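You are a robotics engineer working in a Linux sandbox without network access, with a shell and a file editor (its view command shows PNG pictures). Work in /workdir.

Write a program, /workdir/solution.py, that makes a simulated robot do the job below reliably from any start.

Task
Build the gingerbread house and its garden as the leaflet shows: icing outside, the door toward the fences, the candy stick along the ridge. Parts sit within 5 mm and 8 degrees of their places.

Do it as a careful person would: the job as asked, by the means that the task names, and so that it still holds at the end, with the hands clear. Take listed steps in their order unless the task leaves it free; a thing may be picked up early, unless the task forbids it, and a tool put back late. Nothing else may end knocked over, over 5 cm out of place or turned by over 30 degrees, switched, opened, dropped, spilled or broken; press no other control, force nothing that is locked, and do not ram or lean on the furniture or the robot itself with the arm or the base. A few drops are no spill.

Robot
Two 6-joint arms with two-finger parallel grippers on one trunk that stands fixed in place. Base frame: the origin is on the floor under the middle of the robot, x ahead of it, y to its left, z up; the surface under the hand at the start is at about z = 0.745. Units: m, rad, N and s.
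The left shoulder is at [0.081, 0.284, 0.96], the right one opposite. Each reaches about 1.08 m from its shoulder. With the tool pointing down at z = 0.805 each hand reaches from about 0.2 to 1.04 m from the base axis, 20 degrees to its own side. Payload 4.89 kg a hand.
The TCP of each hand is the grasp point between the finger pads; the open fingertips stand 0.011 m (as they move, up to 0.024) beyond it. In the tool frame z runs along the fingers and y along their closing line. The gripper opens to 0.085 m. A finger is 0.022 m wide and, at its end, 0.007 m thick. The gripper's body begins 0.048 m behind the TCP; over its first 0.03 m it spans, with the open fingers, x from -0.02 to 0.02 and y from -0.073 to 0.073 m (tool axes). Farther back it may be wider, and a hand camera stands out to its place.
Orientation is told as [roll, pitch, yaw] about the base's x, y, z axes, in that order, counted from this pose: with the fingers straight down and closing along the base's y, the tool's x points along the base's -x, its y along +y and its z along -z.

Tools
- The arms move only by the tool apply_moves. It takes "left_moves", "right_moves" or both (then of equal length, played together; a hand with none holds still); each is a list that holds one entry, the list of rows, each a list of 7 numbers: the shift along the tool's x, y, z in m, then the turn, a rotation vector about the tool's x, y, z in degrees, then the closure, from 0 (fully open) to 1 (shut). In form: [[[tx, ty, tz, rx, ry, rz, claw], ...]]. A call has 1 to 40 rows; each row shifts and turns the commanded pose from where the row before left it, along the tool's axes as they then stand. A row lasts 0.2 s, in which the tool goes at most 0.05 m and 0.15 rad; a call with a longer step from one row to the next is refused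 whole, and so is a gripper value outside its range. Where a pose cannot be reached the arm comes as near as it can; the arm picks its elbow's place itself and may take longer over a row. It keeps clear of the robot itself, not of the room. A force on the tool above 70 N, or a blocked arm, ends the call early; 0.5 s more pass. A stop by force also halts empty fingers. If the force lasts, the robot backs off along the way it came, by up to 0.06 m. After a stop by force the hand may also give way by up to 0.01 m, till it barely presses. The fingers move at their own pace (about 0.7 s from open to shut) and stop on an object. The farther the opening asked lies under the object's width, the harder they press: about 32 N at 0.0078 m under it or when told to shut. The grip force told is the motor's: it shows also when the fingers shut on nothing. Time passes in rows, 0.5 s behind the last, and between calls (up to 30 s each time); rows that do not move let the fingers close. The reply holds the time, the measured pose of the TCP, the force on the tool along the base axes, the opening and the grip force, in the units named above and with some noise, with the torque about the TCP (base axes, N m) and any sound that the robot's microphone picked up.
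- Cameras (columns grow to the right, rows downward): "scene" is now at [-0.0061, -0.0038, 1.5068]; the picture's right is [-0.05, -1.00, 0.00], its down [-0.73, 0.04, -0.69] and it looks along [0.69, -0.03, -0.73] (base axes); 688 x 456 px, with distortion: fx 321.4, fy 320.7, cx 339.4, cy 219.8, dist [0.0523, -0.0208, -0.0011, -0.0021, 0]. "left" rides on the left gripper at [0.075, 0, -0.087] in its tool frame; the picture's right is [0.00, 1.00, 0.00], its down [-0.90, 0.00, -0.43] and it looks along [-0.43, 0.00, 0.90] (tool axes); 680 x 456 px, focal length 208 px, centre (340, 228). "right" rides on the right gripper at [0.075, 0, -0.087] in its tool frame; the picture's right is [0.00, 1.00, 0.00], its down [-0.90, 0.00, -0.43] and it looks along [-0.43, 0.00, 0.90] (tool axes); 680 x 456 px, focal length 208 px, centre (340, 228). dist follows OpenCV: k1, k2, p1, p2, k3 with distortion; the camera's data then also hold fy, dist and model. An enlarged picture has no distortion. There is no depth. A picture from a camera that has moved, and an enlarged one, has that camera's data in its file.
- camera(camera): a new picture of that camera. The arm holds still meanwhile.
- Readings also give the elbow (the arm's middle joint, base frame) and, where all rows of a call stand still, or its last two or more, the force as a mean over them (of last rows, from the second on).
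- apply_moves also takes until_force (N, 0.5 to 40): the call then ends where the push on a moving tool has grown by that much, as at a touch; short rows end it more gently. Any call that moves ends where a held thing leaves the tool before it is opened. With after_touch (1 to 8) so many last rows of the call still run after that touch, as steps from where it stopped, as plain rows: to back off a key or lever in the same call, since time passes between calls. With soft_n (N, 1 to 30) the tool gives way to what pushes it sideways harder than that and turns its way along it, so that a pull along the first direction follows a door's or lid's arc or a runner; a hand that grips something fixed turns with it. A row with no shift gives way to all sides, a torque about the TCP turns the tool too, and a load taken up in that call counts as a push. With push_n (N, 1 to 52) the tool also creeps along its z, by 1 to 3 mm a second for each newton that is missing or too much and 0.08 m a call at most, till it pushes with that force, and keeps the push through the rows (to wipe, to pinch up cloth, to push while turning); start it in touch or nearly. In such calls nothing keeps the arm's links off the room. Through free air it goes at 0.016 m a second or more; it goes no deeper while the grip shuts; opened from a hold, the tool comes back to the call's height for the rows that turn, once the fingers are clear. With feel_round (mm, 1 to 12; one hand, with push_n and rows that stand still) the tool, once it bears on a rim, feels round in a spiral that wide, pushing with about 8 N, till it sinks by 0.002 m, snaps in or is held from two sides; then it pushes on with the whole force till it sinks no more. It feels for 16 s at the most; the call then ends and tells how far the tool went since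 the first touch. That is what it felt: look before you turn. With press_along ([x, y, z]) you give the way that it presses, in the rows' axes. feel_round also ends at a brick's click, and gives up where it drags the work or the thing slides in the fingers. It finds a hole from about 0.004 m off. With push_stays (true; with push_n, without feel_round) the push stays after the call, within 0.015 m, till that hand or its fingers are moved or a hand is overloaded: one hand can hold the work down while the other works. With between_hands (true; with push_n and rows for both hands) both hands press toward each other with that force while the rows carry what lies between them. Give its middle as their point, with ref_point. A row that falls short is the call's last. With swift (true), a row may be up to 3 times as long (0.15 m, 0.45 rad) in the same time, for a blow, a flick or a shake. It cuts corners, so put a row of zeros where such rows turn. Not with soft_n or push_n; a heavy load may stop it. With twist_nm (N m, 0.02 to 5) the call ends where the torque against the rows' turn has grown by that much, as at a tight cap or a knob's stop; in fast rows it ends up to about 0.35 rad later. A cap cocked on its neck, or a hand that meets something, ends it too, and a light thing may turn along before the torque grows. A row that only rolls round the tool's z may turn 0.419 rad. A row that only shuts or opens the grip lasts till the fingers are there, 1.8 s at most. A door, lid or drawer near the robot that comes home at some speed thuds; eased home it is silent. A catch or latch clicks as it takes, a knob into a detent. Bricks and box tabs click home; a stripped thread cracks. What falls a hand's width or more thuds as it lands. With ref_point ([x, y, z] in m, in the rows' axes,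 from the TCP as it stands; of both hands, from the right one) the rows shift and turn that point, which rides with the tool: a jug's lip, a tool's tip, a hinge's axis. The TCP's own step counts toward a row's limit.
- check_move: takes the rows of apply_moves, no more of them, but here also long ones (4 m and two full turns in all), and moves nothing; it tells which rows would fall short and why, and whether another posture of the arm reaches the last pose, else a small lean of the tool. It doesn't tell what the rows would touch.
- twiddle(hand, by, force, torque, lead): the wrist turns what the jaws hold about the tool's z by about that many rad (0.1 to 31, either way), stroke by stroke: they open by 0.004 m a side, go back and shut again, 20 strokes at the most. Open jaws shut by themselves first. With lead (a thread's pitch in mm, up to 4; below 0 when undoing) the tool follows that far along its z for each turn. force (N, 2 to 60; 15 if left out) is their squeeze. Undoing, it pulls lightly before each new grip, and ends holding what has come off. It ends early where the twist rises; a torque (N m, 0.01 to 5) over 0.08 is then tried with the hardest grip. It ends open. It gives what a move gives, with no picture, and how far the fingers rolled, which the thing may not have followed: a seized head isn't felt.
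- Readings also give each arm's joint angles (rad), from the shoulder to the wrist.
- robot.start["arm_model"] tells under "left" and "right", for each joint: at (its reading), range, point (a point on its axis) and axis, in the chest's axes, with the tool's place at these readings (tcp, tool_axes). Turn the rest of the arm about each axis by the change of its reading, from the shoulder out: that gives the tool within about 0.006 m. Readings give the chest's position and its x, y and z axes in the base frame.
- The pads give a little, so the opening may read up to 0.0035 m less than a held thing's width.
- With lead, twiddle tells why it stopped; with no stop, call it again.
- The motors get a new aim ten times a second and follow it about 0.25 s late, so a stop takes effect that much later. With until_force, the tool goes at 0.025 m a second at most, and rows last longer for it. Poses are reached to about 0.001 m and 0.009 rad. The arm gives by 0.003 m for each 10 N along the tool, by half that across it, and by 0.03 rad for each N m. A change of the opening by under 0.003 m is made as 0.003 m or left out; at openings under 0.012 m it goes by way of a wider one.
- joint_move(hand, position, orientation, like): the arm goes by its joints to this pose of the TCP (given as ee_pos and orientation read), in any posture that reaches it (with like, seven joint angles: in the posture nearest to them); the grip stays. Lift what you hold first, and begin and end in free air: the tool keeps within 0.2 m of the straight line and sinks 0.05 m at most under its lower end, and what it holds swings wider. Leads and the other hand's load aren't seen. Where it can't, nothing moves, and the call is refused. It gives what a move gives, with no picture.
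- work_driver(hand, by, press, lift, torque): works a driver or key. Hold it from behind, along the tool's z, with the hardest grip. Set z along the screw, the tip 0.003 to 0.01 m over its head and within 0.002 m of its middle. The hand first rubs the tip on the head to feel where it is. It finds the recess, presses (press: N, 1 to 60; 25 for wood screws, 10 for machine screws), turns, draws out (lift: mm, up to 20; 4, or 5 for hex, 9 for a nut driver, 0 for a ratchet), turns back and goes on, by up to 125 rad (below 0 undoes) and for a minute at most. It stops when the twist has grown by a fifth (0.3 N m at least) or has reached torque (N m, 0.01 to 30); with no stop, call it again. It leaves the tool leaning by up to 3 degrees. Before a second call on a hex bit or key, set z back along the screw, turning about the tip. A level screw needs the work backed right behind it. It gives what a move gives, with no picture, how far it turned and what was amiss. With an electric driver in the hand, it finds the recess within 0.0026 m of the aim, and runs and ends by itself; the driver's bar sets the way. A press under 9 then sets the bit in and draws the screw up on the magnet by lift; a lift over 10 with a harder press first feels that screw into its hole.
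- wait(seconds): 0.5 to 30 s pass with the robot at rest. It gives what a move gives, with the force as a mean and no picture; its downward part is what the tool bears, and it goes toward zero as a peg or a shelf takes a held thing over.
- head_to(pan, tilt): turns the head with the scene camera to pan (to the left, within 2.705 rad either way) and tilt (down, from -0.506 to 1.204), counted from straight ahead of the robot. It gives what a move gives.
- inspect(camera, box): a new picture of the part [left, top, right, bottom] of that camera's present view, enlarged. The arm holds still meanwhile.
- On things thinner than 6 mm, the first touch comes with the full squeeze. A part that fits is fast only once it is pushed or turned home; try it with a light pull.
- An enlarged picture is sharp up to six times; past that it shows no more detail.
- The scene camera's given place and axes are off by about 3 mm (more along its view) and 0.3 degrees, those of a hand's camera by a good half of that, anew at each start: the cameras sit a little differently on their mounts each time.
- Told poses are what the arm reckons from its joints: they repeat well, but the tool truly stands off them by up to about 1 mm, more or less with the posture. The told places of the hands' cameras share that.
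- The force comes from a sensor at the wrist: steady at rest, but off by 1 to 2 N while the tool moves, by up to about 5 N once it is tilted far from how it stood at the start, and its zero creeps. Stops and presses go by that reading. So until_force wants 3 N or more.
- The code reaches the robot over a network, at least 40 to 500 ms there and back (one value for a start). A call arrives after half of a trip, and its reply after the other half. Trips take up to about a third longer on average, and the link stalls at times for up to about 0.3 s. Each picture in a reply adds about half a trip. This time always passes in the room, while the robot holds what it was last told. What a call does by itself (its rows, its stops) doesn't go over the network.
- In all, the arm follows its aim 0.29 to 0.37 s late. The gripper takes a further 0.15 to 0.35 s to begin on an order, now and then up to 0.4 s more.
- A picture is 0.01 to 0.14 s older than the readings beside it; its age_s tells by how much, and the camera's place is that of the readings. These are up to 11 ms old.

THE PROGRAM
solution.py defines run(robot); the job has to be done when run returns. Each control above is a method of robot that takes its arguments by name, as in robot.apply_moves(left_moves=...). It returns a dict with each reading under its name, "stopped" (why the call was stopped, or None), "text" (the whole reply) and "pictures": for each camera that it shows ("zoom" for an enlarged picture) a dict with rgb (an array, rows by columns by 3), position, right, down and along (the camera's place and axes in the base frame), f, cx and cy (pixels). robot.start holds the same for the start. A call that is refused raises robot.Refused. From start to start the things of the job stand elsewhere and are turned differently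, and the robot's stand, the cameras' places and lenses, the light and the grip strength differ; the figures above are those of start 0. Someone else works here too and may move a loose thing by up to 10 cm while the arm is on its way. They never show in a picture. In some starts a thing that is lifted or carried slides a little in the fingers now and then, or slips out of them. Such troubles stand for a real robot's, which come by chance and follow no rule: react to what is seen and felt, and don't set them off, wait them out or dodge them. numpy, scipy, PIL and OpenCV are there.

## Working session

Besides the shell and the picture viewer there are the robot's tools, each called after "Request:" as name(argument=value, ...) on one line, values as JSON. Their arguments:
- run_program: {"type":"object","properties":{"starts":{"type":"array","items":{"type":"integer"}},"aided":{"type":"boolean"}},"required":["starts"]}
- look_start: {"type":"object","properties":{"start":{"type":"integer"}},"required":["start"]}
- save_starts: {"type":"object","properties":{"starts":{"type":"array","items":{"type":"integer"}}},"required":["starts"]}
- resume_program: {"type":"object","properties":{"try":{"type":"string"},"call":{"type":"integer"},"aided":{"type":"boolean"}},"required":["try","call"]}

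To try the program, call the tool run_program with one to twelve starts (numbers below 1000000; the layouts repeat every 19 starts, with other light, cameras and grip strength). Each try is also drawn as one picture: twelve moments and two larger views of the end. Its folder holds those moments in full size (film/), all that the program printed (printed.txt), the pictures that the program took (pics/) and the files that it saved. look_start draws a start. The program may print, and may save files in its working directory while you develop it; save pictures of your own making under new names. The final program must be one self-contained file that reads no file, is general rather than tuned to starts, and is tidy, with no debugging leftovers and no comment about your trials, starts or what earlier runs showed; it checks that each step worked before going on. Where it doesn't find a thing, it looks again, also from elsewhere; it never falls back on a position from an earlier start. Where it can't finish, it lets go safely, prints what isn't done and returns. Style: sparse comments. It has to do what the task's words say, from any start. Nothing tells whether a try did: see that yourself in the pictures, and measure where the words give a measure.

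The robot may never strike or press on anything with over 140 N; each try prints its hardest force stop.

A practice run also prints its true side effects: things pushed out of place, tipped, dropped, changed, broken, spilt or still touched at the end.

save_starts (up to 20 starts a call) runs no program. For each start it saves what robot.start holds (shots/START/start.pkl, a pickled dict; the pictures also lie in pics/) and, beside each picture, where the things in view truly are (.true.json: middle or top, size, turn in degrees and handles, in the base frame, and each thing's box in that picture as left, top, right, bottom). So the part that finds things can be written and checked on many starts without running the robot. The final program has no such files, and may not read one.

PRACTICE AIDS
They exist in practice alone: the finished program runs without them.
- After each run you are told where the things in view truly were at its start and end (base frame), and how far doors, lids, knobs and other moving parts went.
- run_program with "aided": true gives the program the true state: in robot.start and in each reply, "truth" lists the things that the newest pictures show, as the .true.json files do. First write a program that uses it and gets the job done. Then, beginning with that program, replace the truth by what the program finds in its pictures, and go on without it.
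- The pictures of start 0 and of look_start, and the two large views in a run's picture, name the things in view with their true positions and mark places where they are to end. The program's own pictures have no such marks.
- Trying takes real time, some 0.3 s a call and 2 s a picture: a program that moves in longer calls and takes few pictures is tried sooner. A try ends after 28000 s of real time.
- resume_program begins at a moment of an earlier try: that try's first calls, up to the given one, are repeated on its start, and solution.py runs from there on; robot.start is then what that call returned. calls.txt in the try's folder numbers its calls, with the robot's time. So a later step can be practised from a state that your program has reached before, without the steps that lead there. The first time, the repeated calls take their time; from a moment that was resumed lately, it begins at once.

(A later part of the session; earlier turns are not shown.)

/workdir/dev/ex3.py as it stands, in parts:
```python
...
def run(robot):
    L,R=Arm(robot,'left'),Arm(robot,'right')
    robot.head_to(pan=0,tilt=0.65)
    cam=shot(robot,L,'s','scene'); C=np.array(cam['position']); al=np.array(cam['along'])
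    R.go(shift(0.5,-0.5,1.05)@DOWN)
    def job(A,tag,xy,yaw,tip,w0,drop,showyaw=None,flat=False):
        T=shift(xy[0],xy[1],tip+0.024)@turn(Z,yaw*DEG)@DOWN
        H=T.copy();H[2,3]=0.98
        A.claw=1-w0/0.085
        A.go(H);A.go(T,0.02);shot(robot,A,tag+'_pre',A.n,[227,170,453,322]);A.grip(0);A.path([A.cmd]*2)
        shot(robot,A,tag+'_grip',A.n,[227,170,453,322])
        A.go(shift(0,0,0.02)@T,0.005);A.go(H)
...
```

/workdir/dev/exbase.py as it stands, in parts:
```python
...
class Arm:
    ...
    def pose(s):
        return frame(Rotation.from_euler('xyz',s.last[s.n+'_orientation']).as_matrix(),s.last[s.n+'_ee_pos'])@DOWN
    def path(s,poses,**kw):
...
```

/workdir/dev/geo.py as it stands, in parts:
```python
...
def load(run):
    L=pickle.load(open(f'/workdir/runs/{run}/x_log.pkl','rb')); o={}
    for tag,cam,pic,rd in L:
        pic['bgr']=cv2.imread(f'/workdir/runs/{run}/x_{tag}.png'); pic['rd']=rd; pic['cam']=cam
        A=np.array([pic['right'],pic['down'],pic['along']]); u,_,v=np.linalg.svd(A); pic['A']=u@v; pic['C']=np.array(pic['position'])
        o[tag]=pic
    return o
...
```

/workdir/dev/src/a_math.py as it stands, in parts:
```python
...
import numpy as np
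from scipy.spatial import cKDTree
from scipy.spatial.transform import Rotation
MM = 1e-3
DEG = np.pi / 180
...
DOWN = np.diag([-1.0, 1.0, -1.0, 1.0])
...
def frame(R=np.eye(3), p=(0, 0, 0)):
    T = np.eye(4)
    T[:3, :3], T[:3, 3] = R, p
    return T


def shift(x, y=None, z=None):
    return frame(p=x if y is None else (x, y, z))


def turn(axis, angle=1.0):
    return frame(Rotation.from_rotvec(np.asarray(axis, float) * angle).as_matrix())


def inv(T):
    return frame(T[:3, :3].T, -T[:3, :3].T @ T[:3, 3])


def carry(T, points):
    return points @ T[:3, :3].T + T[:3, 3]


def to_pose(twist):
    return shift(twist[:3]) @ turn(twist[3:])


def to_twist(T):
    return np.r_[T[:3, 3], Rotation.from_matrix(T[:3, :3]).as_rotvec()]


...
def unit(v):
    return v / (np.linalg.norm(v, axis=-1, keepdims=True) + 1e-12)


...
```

View /workdir/v/a.png

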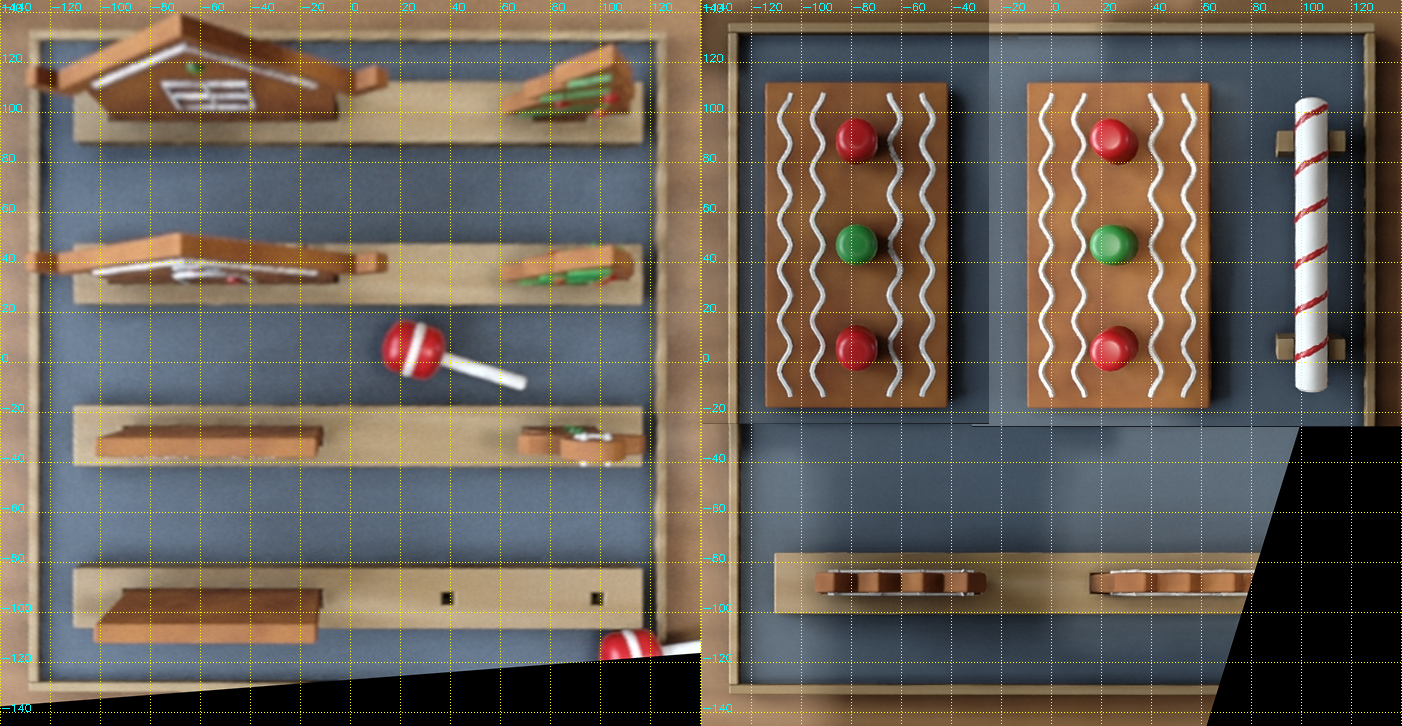

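View /workdir/v/b.png

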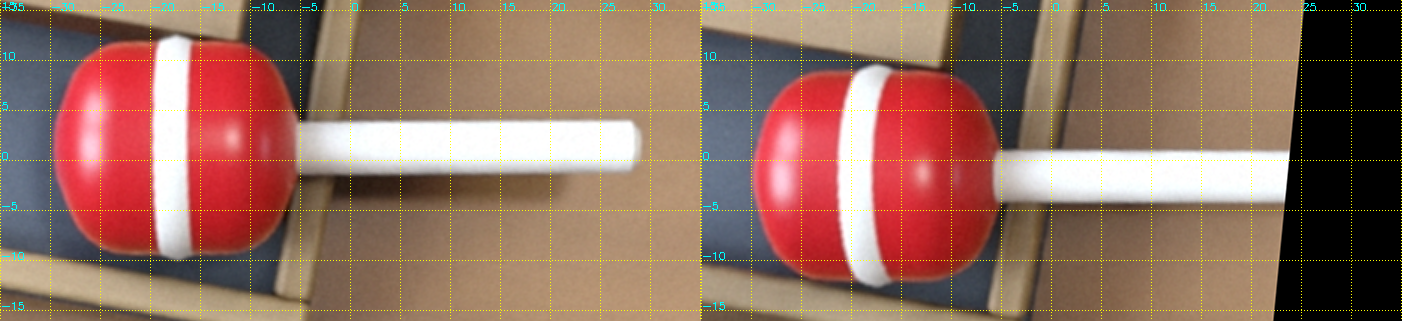

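```bash
cd /workdir/dev; sed -i 's/from scipy.spatial import cKDTree/from scipy.ndimage import maximum_filter1d\nfrom scipy.spatial import Delaunay, cKDTree/' src/a_math.py
cat > src/b_shapes.py <<'E'


# ---------------------------------------------------------------- the kit (sizes in mm)

def normal_of(face):
    return unit(np.cross(face - face[0], np.roll(face, -1, 0) - face[0]).sum(0))


def prism(outline, y0, y1):
    """Faces of an anticlockwise outline in x and z, drawn out along y."""
    front, back = (np.array([(x, y, z) for x, z in outline]) * MM for y in (y0, y1))
    rim = [np.array([front[i], front[i - 1], back[i - 1], back[i]]) for i in range(len(front))]
    return [front, back[::-1]] + rim


def block(x0, x1, y0, y1, z0, z1):
    return prism([(x0, z0), (x1, z0), (x1, z1), (x0, z1)], y0, y1)


def lathe(profile, place=np.eye(4), n=20):
    """Faces of a profile of (radius, z), listed upward, turned about z."""
    a = np.arange(n) * 2 * np.pi / n
    rings = [carry(place, np.c_[r * np.cos(a), r * np.sin(a), np.full(n, z)] * MM) for r, z in profile]
    walls = [np.array([lo[i - 1], lo[i], hi[i], hi[i - 1]])
             for lo, hi in zip(rings, rings[1:]) for i in range(n)]
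    return [rings[0][::-1], rings[-1]] + walls


def mirrored(half):
    return half + [(-x, z) for x, z in half[::-1] if x]


def triangles(face):
    if len(face) == 4:
        return face[[[0, 1, 2], [0, 2, 3]]]
    flat = np.delete(face, np.argmax(abs(normal_of(face))), 1).astype(np.float32) / MM
    keep = [t for t in Delaunay(flat).simplices
            if cv2.pointPolygonTest(flat, tuple(map(float, flat[t].mean(0))), False) > 0]
    return face[np.array(keep)]


def outline_marks(x0, x1, y0, y1, z, inward, tone):
    """Edges of a level rectangle whose inside (inward = 1) or outside (-1) has more of the tone."""
    c = np.array([(x0, y0, z), (x1, y0, z), (x1, y1, z), (x0, y1, z)]) * MM
    return [(c[i - 1], c[i], Z, Z, inward * np.cross(Z, unit(c[i] - c[i - 1])), tone, (1, 0, 0))
            for i in range(4)]


class Shape:
    """Triangles that hide, edges that are fitted to pictures, and points to keep clear of."""

    def __init__(self, pieces, marks=(), fillet=0.0):
        edges, tris, facing = list(marks), [], []
        for faces, tone in pieces:
            seen = {}
            for face in faces:
                n = normal_of(face)
                for t in triangles(face):
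                    tris.append(t)
                    facing.append(n)
                for a, b in zip(face, np.roll(face, -1, 0)):
                    key = frozenset((tuple(a.round(6)), tuple(b.round(6))))
                    if key in seen and tone is not None:
                        m = seen[key]
                        bend = np.cross(n, m) @ unit(b - a)
                        radius = fillet if bend > 0.3 else 0.0
                        edges.append((a, b, n, m, -(n + m), tone, (0, n @ m < 0.75, radius)))
                    seen[key] = n
        self.tris, self.facing = np.array(tris), np.array(facing)
        self.edges = np.array(edges, float).reshape(-1, 7, 3)
        self.corners = np.unique(self.tris.reshape(-1, 3).round(6), axis=0)
        self.middle = (self.corners.min(0) + self.corners.max(0)) / 2
        self.radius = np.linalg.norm(self.corners - self.middle, axis=1).max()
        self._points = None

    @property
    def points(self):
        if self._points is None:
            found = [self.corners]
            for a, b, c in self.tris:
                n = int(max(np.linalg.norm([a - b, b - c, c - a], axis=1)) / (2 * MM)) + 1
                u, v = np.array([(i, j) for i in range(n + 1) for j in range(n + 1 - i)]).T / n
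                found.append(a + u[:, None] * (b - a) + v[:, None] * (c - a))
            found = np.vstack(found)
            self._points = found[np.unique((found / (2.5 * MM)).round(), axis=0, return_index=True)[1]]
        return self._points


# Colour directions (r, g, b) in which each material stands out from what is around it.
BROWN, WHITE, TAN = (0.35, 0, -1), (0, 0, 1), (1, 0, 0)
RED, GREEN = (0.6, -1, 0), (-1, 1, -0.3)

THICK, SLOT_DEPTH, BOARD = 7 * MM, 10 * MM, 6 * MM
HEAD_AT, HEAD_RADIUS = 46 * MM, 10.5 * MM
HEAD = [(4.2, -11.5), (7.6, -10), (9.6, -7.8), (10.5, -5)]
HEAD = [(r, 46 + z) for r, z in [(1, -12)] + HEAD + [(r, -z) for r, z in HEAD[::-1]] + [(1, 12)]]
GUMDROP = [(8, 7), (7.7, 14), (7.1, 18.5), (6, 20.4), (4.5, 21)]
MAN_HEAD = [(10.5 * np.cos(a), 56.5 + 10.5 * np.sin(a)) for a in np.arange(-54, 90, 18) * DEG]
OUTLINES = {
    "gable": [(45, 0), (45, 45.4), (51.7, 38.7), (64.5, 51.5), (59.5, 56.5), (53, 50), (0, 103)],
    "side": [(39, 0), (39, 55)],
    "tree": [(10, 0), (10, 17), (25, 17), (14, 37), (20, 37), (10, 55), (14, 55), (0, 78)],
    "man": [(14, 0), (14, 18), (9, 34), (21, 36), (23, 41), (21, 45), (5.5, 46)] + MAN_HEAD + [(0, 67)],
    "fence": [(30, 0), (30, 30), (22.5, 37), (15, 30), (7.5, 37), (0, 30)],
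}
SHAPES = {kind: Shape([(prism(mirrored(half), -3.5, 3.5), BROWN)], fillet=0.7 * MM)
          for kind, half in OUTLINES.items()}
SHAPES["roof"] = Shape([(block(-36.5, 36.5, -65, 65, 0, 7), BROWN)]
                       + [(lathe(GUMDROP, shift(0, y * MM, 0), 14), tone)
                          for y, tone in ((-42, RED), (0, GREEN), (42, RED))], fillet=0.7 * MM)
SHAPES["candy"] = Shape([(lathe([(6, -55), (6, 55)], turn(X, np.pi / 2)), WHITE)])
SHAPES["lollipop"] = Shape([(lathe([(2.5, 0), (2.5, 35)]), WHITE), (lathe(HEAD), RED)])


def at(x, y, z=0, yaw=0):
    return shift(x * MM, y * MM, z * MM) @ turn(Z, yaw * DEG)


def roof_place(side):
    return at(0, 35, 103, 90 - 90 * side) @ turn(Y, 45 * DEG) @ at(38, 0)


# The leaflet's steps: kind, marking, place on the base. Icing is on a part's -y face, and
# the base's -y side is the one with the fences. All boards have z = 0 at their slots' floor.
STEPS = [
    [("gable", "door", at(0, -12.5)), ("gable", "window", at(0, 82.5, 0, 180))],
    [("side", None, at(41.5, 35, 0, 90)), ("side", None, at(-41.5, 35, 0, -90))],
    [("roof", None, roof_place(1)), ("roof", None, roof_place(-1))],
    [("candy", None, at(0, 35, 111))],
    [("tree", None, at(96, 35)), ("tree", None, at(-96, 35))],
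    [("man", None, at(42, -50)), ("lollipop", None, at(105, -50)), ("lollipop", None, at(-105, -50))],
    [("fence", None, at(62, -87)), ("fence", None, at(-62, -87))],
]
RACK_SLOTS = [("gable", at(-50, 100)), ("gable", at(-50, 35)), ("side", at(-50, -30)), ("side", at(-50, -95)),
              ("tree", at(85, 100)), ("tree", at(85, 35)), ("man", at(85, -30)),
              ("lollipop", at(40, -95)), ("lollipop", at(100, -95))]
TRAY_SLOTS = [("fence", at(-60, -90)), ("fence", at(45, -90)), ("candy", at(103, 45, 14))]


def slot_marks(slots, tone):
    marks = []
    for kind, place in slots:
        if kind in OUTLINES or kind == "lollipop":
            half = (OUTLINES[kind][0][0] + 0.7, 4) if kind in OUTLINES else (2.9, 2.9)
            w, d = abs(place[:2, :2] @ half)
            x, y = place[:2, 3] / MM
            marks += outline_marks(x - w, x + w, y - d, y + d, 10, -1, tone)
    return marks


def tray_shape(rails, extras, slots):
    rims = [(-130, 130, -135, -131), (-130, 130, 131, 135), (-130, -126, -131, 131), (126, 130, -131, 131)]
    boxes = [(-130, 130, -135, 135, -6, 0)] + [(*r, 0, 3) for r in rims] + [(*r, 0, 10) for r in rails] + extras
    marks = outline_marks(-126, 126, -131, 131, 3, -1, TAN) + slot_marks(slots, TAN)
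    for rail in rails:
        marks += outline_marks(*rail, 10, 1, TAN)
    return Shape([(block(*b), None) for b in boxes], marks)


SHAPES["base"] = Shape([(block(-127, 127, -102, 102, 0, 10), None), (block(-130, 130, -105, 105, -6, 0), None)],
                       outline_marks(-127, 127, -102, 102, 10, 1, WHITE)
                       + slot_marks([(kind, place) for step in STEPS for kind, _, place in step], WHITE))
SHAPES["rack"] = tray_shape([(-109.5, 118, y - 12, y + 12) for y in (-95, -30, 35, 100)], [], RACK_SLOTS)
SHAPES["tray"] = tray_shape([(-110, 95, -102, -78)],
                            [(x, x + 6, y - 5, y + 5, 0, 14) for x in (90.5, 109.5) for y in (4, 86)], TRAY_SLOTS)


# ---------------------------------------------------------------- the gripper (tool axes)

LENS = frame(np.array([[0, -0.903, -0.43], [1, 0, 0], [0, -0.43, 0.903]]), (0.075, 0, -0.087))


def fingertip(width):
    """How far the fingertips stand beyond the TCP at an opening."""
    return np.sqrt(0.057 ** 2 - (width / 2 - 0.0058) ** 2) - 0.0327


def gripper_boxes(width):
    """Poses and half sizes of the boxes that make up the +y half of the gripper."""
    h, tip = width / 2 / MM, fingertip(width) / MM
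    bars = [((h + 3.75, tip), (h + 3.75, tip - 38), 7.5, 11),
            ((h + 10, tip - 6.5), (h + 10, tip - 46), 6, 7.5),
            ((h + 5, tip - 48), (h + 29.5, tip - 49), 13, 13.5),
            ((h + 9, tip - 37), (13, -83), 13, 19.5),
            ((h + 24, tip - 48), (58 + 0.15 * h, -66 - 0.55 * h), 13, 13.5),
            ((25, -92), (62, -68 - 0.5 * h), 20, 12),
            ((15, -49), (15, -105), 50, 19),
            ((18, -102), (18, -200), 40, 38)]
    boxes = []
    for a, b, thickness, half_x in bars:
        a, b = np.array([0, *a]) * MM, np.array([0, *b]) * MM
        along = unit(b - a)
        boxes.append((frame(np.c_[X, np.cross(along, X), along], (a + b) / 2),
                      np.array([half_x * MM, thickness / 2 * MM, np.linalg.norm(b - a) / 2])))
    boxes.append((LENS @ shift(0, 0, -0.014), np.array([0.016, 0.016, 0.0135])))
    boxes.append((shift(0.055, 0, -0.116), np.array([0.025, 0.008, 0.011])))
    return boxes


def gripper_shape(width):
    pieces = []
    for place, half in gripper_boxes(width)[:-2]:
        x, y, z = half / MM
        for side in (np.eye(4), turn(Z, np.pi)):
            pieces.append(([carry(side @ place, f) for f in block(-x, x, -y, y, -z, z)], None))
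    return Shape(pieces)
E
cat > src/c_vision.py <<'E'


# ---------------------------------------------------------------- fitting shapes to pictures

def slack(mm, deg):
    """Expected error of a pose: along and about its three axes."""
    return np.r_[np.broadcast_to(mm, 3) * MM, np.broadcast_to(deg, 3) * DEG]


class View:
    def __init__(self, picture, error=slack(0, 0), correction=np.eye(4)):
        axes = np.array([picture["right"], picture["down"], picture["along"]]).T
        self.told = frame(Rotation.from_matrix(axes).as_matrix(), picture["position"])
        self.pose, self.error = self.told @ correction, error
        self.f, self.centre = picture["f"], np.array([picture["cx"], picture["cy"]]) - 0.5
        self.rgb = cv2.GaussianBlur(np.asarray(picture["rgb"], np.float32), (0, 0), 0.8)
        self.size = np.array(self.rgb.shape[1::-1])

    def project(self, points):
        q = carry(inv(self.pose), points)
        return self.centre + self.f * q[..., :2] / np.maximum(q[..., 2:], 1e-3)

    def rays(self, uv):
        uv = np.asarray(uv, float)
        return unit(np.append((uv - self.centre) / self.f, np.ones_like(uv[..., :1]), -1)) @ self.pose[:3, :3].T

    def at_height(self, uv, z):
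        d, eye = self.rays(uv), self.pose[:3, 3]
        return eye + d * (z - eye[2]) / np.minimum(d[..., 2:], -1e-3)

    def shows(self, uv, margin=2):
        return ((uv > margin) & (uv < self.size - 1 - margin)).all(-1)

    def colours(self, uv):
        grid = np.asarray(uv, np.float32).reshape(len(uv), -1, 2)
        found = cv2.remap(self.rgb, grid, None, cv2.INTER_LINEAR, borderMode=cv2.BORDER_REPLICATE)
        return found.reshape(*uv.shape[:-1], 3)


class Body:
    """A shape at a pose, with the error that the pose may have in the axes of the pivot."""

    def __init__(self, shape, pose, error=slack(0, 0), pivot=None):
        self.shape, self.pose, self.error = shape, pose, error
        self.pivot = pose if pivot is None else pivot
        self.score, self.count, self.spread = 0.0, 0, error


def hidden(eye, points, bodies):
    out = np.zeros(len(points), bool)
    rays = points - eye
    ranges = np.linalg.norm(rays, axis=1)
    for body in bodies:
        middle = carry(body.pose, body.shape.middle) - eye
        near = np.flatnonzero(~out & (np.linalg.norm(np.cross(rays, middle), axis=1) < body.shape.radius * ranges))
        if len(near):
            tris = carry(body.pose, body.shape.tris) - eye
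            tris = tris[np.einsum("ij,ij->i", body.shape.facing @ body.pose[:3, :3].T, tris[:, 0]) < -1e-5]
            tris = tris[abs(np.linalg.det(tris)) > 1e-14]
            w = np.einsum("nk,tkj->jnt", rays[near], np.linalg.inv(tris), optimize=True)
            out[near] = ((w.min(0) >= 0) & (w.sum(0) > 1 + 0.8 * MM / ranges[near, None])).any(1)
    return out


def edge_samples(view, body, blockers, spacing):
    """Points on the body's edges that the view shows, their normals in the picture, and tones."""
    eye = carry(inv(body.pose), view.pose[:3, 3])
    a, b, n1, n2, inward, tone, flags = body.shape.edges.transpose(1, 0, 2)
    sight = unit(eye - (a + b) / 2)
    f1, f2 = (n1 * sight).sum(1), (n2 * sight).sum(1)
    outline = f1 * f2 < 0
    crease = (np.minimum(f1, f2) > 0.12) & (flags[:, :2].any(1))
    ends = np.stack([carry(body.pose, a), carry(body.pose, b)])
    length = np.linalg.norm(np.diff(view.project(ends), axis=0)[0], axis=1)
    ahead = (carry(inv(view.pose), ends)[..., 2] > 0.02).all(0)
    count = np.where((outline | crease) & ahead & (length > 2.5), np.clip(length / spacing, 1, 80).round(), 0)
    e = np.repeat(np.arange(len(a)), count.astype(int))
    t = (np.arange(len(e)) - np.searchsorted(e, e) + 0.5) / count[e]
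    local = a[e] + t[:, None] * (b - a)[e]
    points = carry(body.pose, local)
    keep = view.shows(view.project(points), 3)
    keep[keep] = ~hidden(view.pose[:3, 3], points[keep], blockers)
    e, local = e[keep], local[keep]

    # A rounded edge shows where the line of sight grazes it, or at the middle of its rounding.
    out = unit(n1 + n2)[e]
    graze = unit(np.cross((b - a)[e], eye - local))
    graze *= np.sign((graze * out).sum(1))[:, None]
    depth = 1 / np.maximum((out * n1[e]).sum(1), 0.5)
    local = local + flags[e, 2:] * (np.where(outline[e, None], graze, out) - out * depth[:, None])

    uv = view.project(carry(body.pose, local))
    along = unit(view.project(carry(body.pose, local + 1e-4 * unit(b - a)[e])) - uv)
    normal = np.c_[-along[:, 1], along[:, 0]]
    side = view.project(carry(body.pose, local + 1e-4 * unit(inward[e]))) - uv
    normal *= np.where((normal * side).sum(1) < 0, -1, 1)[:, None]
    return carry(body.pose, local), uv, normal, tone[e] * (outline[e] | (flags[e, 0] > 0))[:, None]


def edge_strength(view, uv, normal, tone, reach):
    """How strongly the picture changes across each sample's edge, from -reach to reach pixels."""
    steps = np.arange(-reach - 1, reach + 2)[None, :, None]
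    along = np.c_[normal[:, 1], -normal[:, 0]][:, None]
    lanes = [view.colours(uv[:, None] + steps * normal[:, None] + k * along) for k in (-1.5, 0, 1.5)]
    profile = sum(lanes) / 3
    change = (profile[:, 2:] - profile[:, :-2]) / 2
    strength = np.linalg.norm(change, axis=2)
    strength -= 0.7 * np.linalg.norm(lanes[2] - lanes[0], axis=2)[:, 1:-1] / 3
    agree = (unit(change) * unit(tone)[:, None]).sum(2)
    strength *= np.where(tone.any(1)[:, None], np.clip(0.4 + 3 * agree, 0, 1), 1)
    return np.maximum(strength, 0)


def edge_peaks(strength):
    """Offsets and weights (0 to 1) of the local maxima; the weight is 0 where there is none."""
    lo, mid, hi = strength[:, :-2], strength[:, 1:-1], strength[:, 2:]
    curve = np.minimum(lo - 2 * mid + hi, -1e-6)
    offset = np.arange(mid.shape[1]) - mid.shape[1] // 2 + np.clip((lo - hi) / (2 * curve), -0.5, 0.5)
    return offset, ((mid >= lo) & (mid > hi)) * np.clip((mid - 1.5) / (mid + 6), 0, 1)


def pixel_rates(view, points, normal, pivot):
    """Pixels along the normals per unit twist of the points about the pivot."""
    q = carry(inv(view.pose), points)
    g = np.c_[normal, -(normal * q[:, :2]).sum(1) / q[:, 2]] * (view.f / q[:, 2:])
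    g = g @ view.pose[:3, :3].T @ pivot[:3, :3]
    return np.c_[g, np.cross(carry(inv(pivot), points), g)]


def moved(pose, pivot, twist):
    return pivot @ to_pose(twist) @ inv(pivot) @ pose


def search(views, body, blockers):
    """The twist within the body's error at which its edges meet the pictures' edges best."""
    tables = []
    for view in views:
        points, uv, normal, tone = edge_samples(view, body, [body, *blockers], 7)
        if len(uv) > 5:
            pick = np.linspace(0, len(uv) - 1, min(len(uv), 350)).astype(int)
            rates = pixel_rates(view, points[pick], normal[pick], body.pivot) * body.error
            span = np.percentile(np.linalg.norm(rates, axis=1), 80)
            reach = int(np.clip(2.5 * span, 4, 90))
            weights = edge_peaks(edge_strength(view, uv[pick], normal[pick], tone[pick], reach + 1))[1]
            tables.append((rates, np.pad(weights, ((0, 0), (1, 1))), span))
    if not tables:
        return np.zeros(6)
    rng = np.random.default_rng(0)
    tries = rng.normal(size=(4000, 6))
    for scale in (0.3, 0.2, 0.12, 0.07, 0.04):
        score, total = 0, 0
        for rates, weights, span in tables:
            width = max(1, int(round(span * scale)))
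            table = sum(maximum_filter1d(weights, 2 * w + 1, axis=1) for w in (width, width // 2))
            table[:, [0, -1]] = table.mean()
            index = np.clip((tries @ rates.T).round().astype(int) + table.shape[1] // 2, 0, table.shape[1] - 1)
            score = score + table[np.arange(len(table)), index].sum(1)
            total += len(table)
        best = tries[np.argsort(0.004 * (tries ** 2).sum(1) - score / total)[:60]]
        tries = np.vstack([best, np.repeat(best, 25, 0) + scale * rng.normal(size=(1500, 6))])
    return best[0] * body.error


def refine(views, bodies, blockers=(), widths=(2.5, 1.6, 1.0, 0.8), first=None):
    """Moves the bodies and the views, each within its error, till the edges agree."""
    things = [*bodies, *views]
    starts = [thing.pose for thing in things]
    pivots = [body.pivot for body in bodies] + starts[len(bodies):]
    error = np.concatenate([thing.error for thing in things]) + 1e-9
    x = np.zeros(len(error))
    if first is not None:
        x[:len(first)] = first
    info = np.diag(error ** -2)

    def place():
        for k, thing in enumerate(things):
            thing.pose = moved(starts[k], pivots[k], x[6 * k:6 * k + 6])

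    for width in widths:
        place()
        rows = []
        for v, view in enumerate(views, len(bodies)):
            for k, body in enumerate(bodies):
                points, uv, normal, tone = edge_samples(view, body, [*bodies, *blockers], 5)
                if len(uv):
                    rates = np.zeros((len(uv), len(x)))
                    rates[:, 6 * k:6 * k + 6] = pixel_rates(view, points, normal, pivots[k])
                    rates[:, 6 * v:6 * v + 6] = -pixel_rates(view, points, normal, pivots[v])
                    grain = np.hypot(0.8, 0.2 * MM * view.f / np.linalg.norm(points - view.pose[:3, 3], axis=1))
                    peaks = edge_peaks(edge_strength(view, uv, normal, tone, int(5 * width) + 2))
                    rows.append((rates, *peaks, grain, np.full(len(uv), k)))
        if not rows:
            break
        rates, offset, weight, grain, owner = (np.concatenate(column) for column in zip(*rows))
        step = np.zeros(len(x))
        for _ in range(8):
            miss = (offset - (rates @ step)[:, None]) / grain[:, None]
            match = weight * np.exp(-0.5 * (miss / width) ** 2)
            pick = np.arange(len(match)), match.argmax(1)
            w = match[pick] / (2 * grain) ** 2
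            info = rates.T @ (rates * w[:, None]) + np.diag(error ** -2)
            pull = rates.T @ (w * offset[pick]) - x / error ** 2
            step = error * np.linalg.solve(info * np.outer(error, error), pull * error)
        x += step
        agree = (weight > 0.12) & (abs(miss) < 1.3)
        for k, body in enumerate(bodies):
            body.count = int((owner == k).sum())
            body.score = agree[owner == k].any(1).sum() / max(body.count, 8)
    place()
    spread = error * np.sqrt(np.diag(np.linalg.inv(info * np.outer(error, error))))
    for k, body in enumerate(bodies):
        body.spread = spread[6 * k:6 * k + 6]


def locate(views, body, blockers=()):
    """Fits one body, leaving the views where they are."""
    kept = [(view, view.pose) for view in views]
    refine(views, [body], blockers, first=search(views, body, blockers))
    for view, pose in kept:
        view.pose = pose
    return body
E
cat > t.py <<'E'
import pickle,glob,time,sys,os
for f in sorted(glob.glob('/workdir/dev/src/*.py')): exec(compile(open(f).read(),f,'exec'))
np.set_printoptions(precision=2,suppress=True,linewidth=170)
def load(run):
    L=pickle.load(open(f'/workdir/runs/{run}/x_log.pkl','rb')); o={}
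    for tag,cam,pic,rd in L:
        pic['rgb']=cv2.imread(f'/workdir/runs/{run}/x_{tag}.png')[:,:,::-1]; pic['rd']=rd; pic['cam']=cam; o[tag]=pic
    return o
def tool(pic,h=None):
    h=h or pic['cam'];rd=pic['rd']
    return frame(Rotation.from_euler('xyz',rd[h+'_orientation']).as_matrix(),rd[h+'_ee_pos'])@DOWN
def draw(view,bodies,blockers=(),z=1):
    im=cv2.resize(view.rgb[:,:,::-1].clip(0,255).astype(np.uint8),None,fx=z,fy=z,interpolation=cv2.INTER_CUBIC)
    for b in bodies:
        if not len(b.shape.edges): continue
        _,uv,n,t=edge_samples(view,b,[*bodies,*blockers],5)
        if not len(uv): continue
        off,w=edge_peaks(edge_strength(view,uv,n,t,4))
        ok=((w>0.12)&(abs(off)<1.5)).any(1)
        for p,o in zip(uv,ok):
            c=((p+0.5)*z-0.5).round().astype(int)
            cv2.circle(im,(int(c[0]),int(c[1])),1,(0,255,0) if o else (255,0,255),-1)
    return im
def fmt(T): 
    d=to_twist(T); return np.r_[d[:3]/MM,d[3:]/DEG]
def sheet(ims,c,name='a',s=1):
    ims=[cv2.resize(i,None,fx=s,fy=s,interpolation=cv2.INTER_AREA) for i in ims]
    H=max(i.shape[0] for i in ims);W=max(i.shape[1] for i in ims)
    o=np.zeros((H*((len(ims)+c-1)//c),W*c,3),np.uint8)
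    for k,i in enumerate(ims): o[k//c*H:k//c*H+i.shape[0],k%c*W:k%c*W+i.shape[1]]=i
    cv2.imwrite(f'/workdir/v/{name}.png',o)
E
cat > /tmp/a.py <<'E'
exec(open('/workdir/dev/t.py').read())
P=load('003_start0')
B0=shift(0.751,-0.052,0.751)@turn(Z,-98.4*DEG)
res={}
for t in ['baseR0','baseR1','baseR2','baseR3','baseR4','baseC0','baseC1','baseC2','baseC3','baseC4']:
    t0=time.time();v=View(P[t]); b=locate([v],Body(SHAPES['base'],B0,slack(4,1)))
    print(t,fmt(inv(B0)@b.pose),round(b.score,2),b.count,b.spread[:3]/MM,round(time.time()-t0,2))
    pts,uv,n,tn=edge_samples(v,b,[b],5); off,w=edge_peaks(edge_strength(v,uv,n,tn,6))
    m=w*np.exp(-off**2/8); k=m.argmax(1); o=off[np.arange(len(k)),k]; r=pixel_rates(v,pts,n,b.pose); loc=carry(inv(b.pose),pts)/MM
    for l,oo,rr,mm in zip(loc,o,r,m.max(1)):
        if mm<0.2: continue
        ax=int(abs(rr[1])>abs(rr[0])); res.setdefault((ax,round(l[ax],1)),[]).append(oo/rr[ax]/MM)
print([(k[0],float(k[1]),round(float(np.median(x)),2)) for k,x in sorted(res.items()) if len(x)>3])
E
python3 /tmp/a.py
```

```text
baseR0 [ 0.05  1.65 -0.63  0.05 -0.47  0.81] 0.85 695 [0.1  0.07 0.18] 0.11
baseR1 [ 2.51 -0.9  -0.6  -0.29  0.02  0.9 ] 0.89 633 [0.1  0.08 0.23] 0.07
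baseR2 [ 0.05  1.37 -0.95  0.02 -0.45  0.79] 0.86 696 [0.1  0.07 0.17] 0.07
baseR3 [-1.92 -0.85 -0.75  0.03 -0.11  0.9 ] 0.9 646 [0.09 0.08 0.23] 0.06
baseR4 [-0.22 -3.33 -1.03 -0.11  0.03  0.88] 0.92 708 [0.09 0.07 0.17] 0.07
baseC0 [ 0.26  1.45  0.88 -0.6  -0.14  0.88] 0.87 642 [0.06 0.04 0.23] 0.05
baseC1 [ 0.18  1.51  1.77  0.29 -0.09  0.85] 0.84 388 [0.08 0.08 0.23] 0.05
baseC2 [-0.1   1.53  0.23 -0.25  0.33  0.79] 0.83 435 [0.09 0.07 0.21] 0.06
baseC3 [-0.29  1.3   0.74 -0.25  0.75  0.83] 0.92 463 [0.07 0.05 0.34] 0.06
baseC4 [ 0.46  1.59  1.87 -0.49 -0.56  0.98] 0.91 480 [0.07 0.05 0.35] 0.06
[(0, -127.0, -0.01), (0, -107.9, -0.33), (0, -106.7, -0.24), (0, -102.1, -0.63), (0, -92.7, -0.09), (0, -85.3, -0.58), (0, -45.7, 0.1), (0, -45.5, 0.12), (0, -37.5, -0.43), (0, -31.3, -0.22), (0, 27.3, 0.34), (0, 31.3, 0.42), (0, 37.5, 0.39), (0, 45.5, -0.12), (0, 45.7, -0.1), (0, 56.7, 0.09), (0, 85.3, 0.6), (0, 92.7, 0.32), (0, 102.1, 0.76), (0, 106.7, 0.39), (0, 107.9, 0.45), (0, 127.0, -0.04), (1, -102.0, 0.33), (1, -91.0, -0.09), (1, -83.0, -0.56), (1, -54.0, 0.03), (1, -52.9, -0.0), (1, -47.1, -0.31), (1, -46.0, -0.39), (1, -16.5, 0.18), (1, -8.5, -0.24), (1, -4.7, 0.2), (1, 31.0, 0.36), (1, 39.0, -0.06), (1, 74.7, 0.12), (1, 78.5, 0.62), (1, 86.5, 0.15), (1, 102.0, -0.24)]
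```

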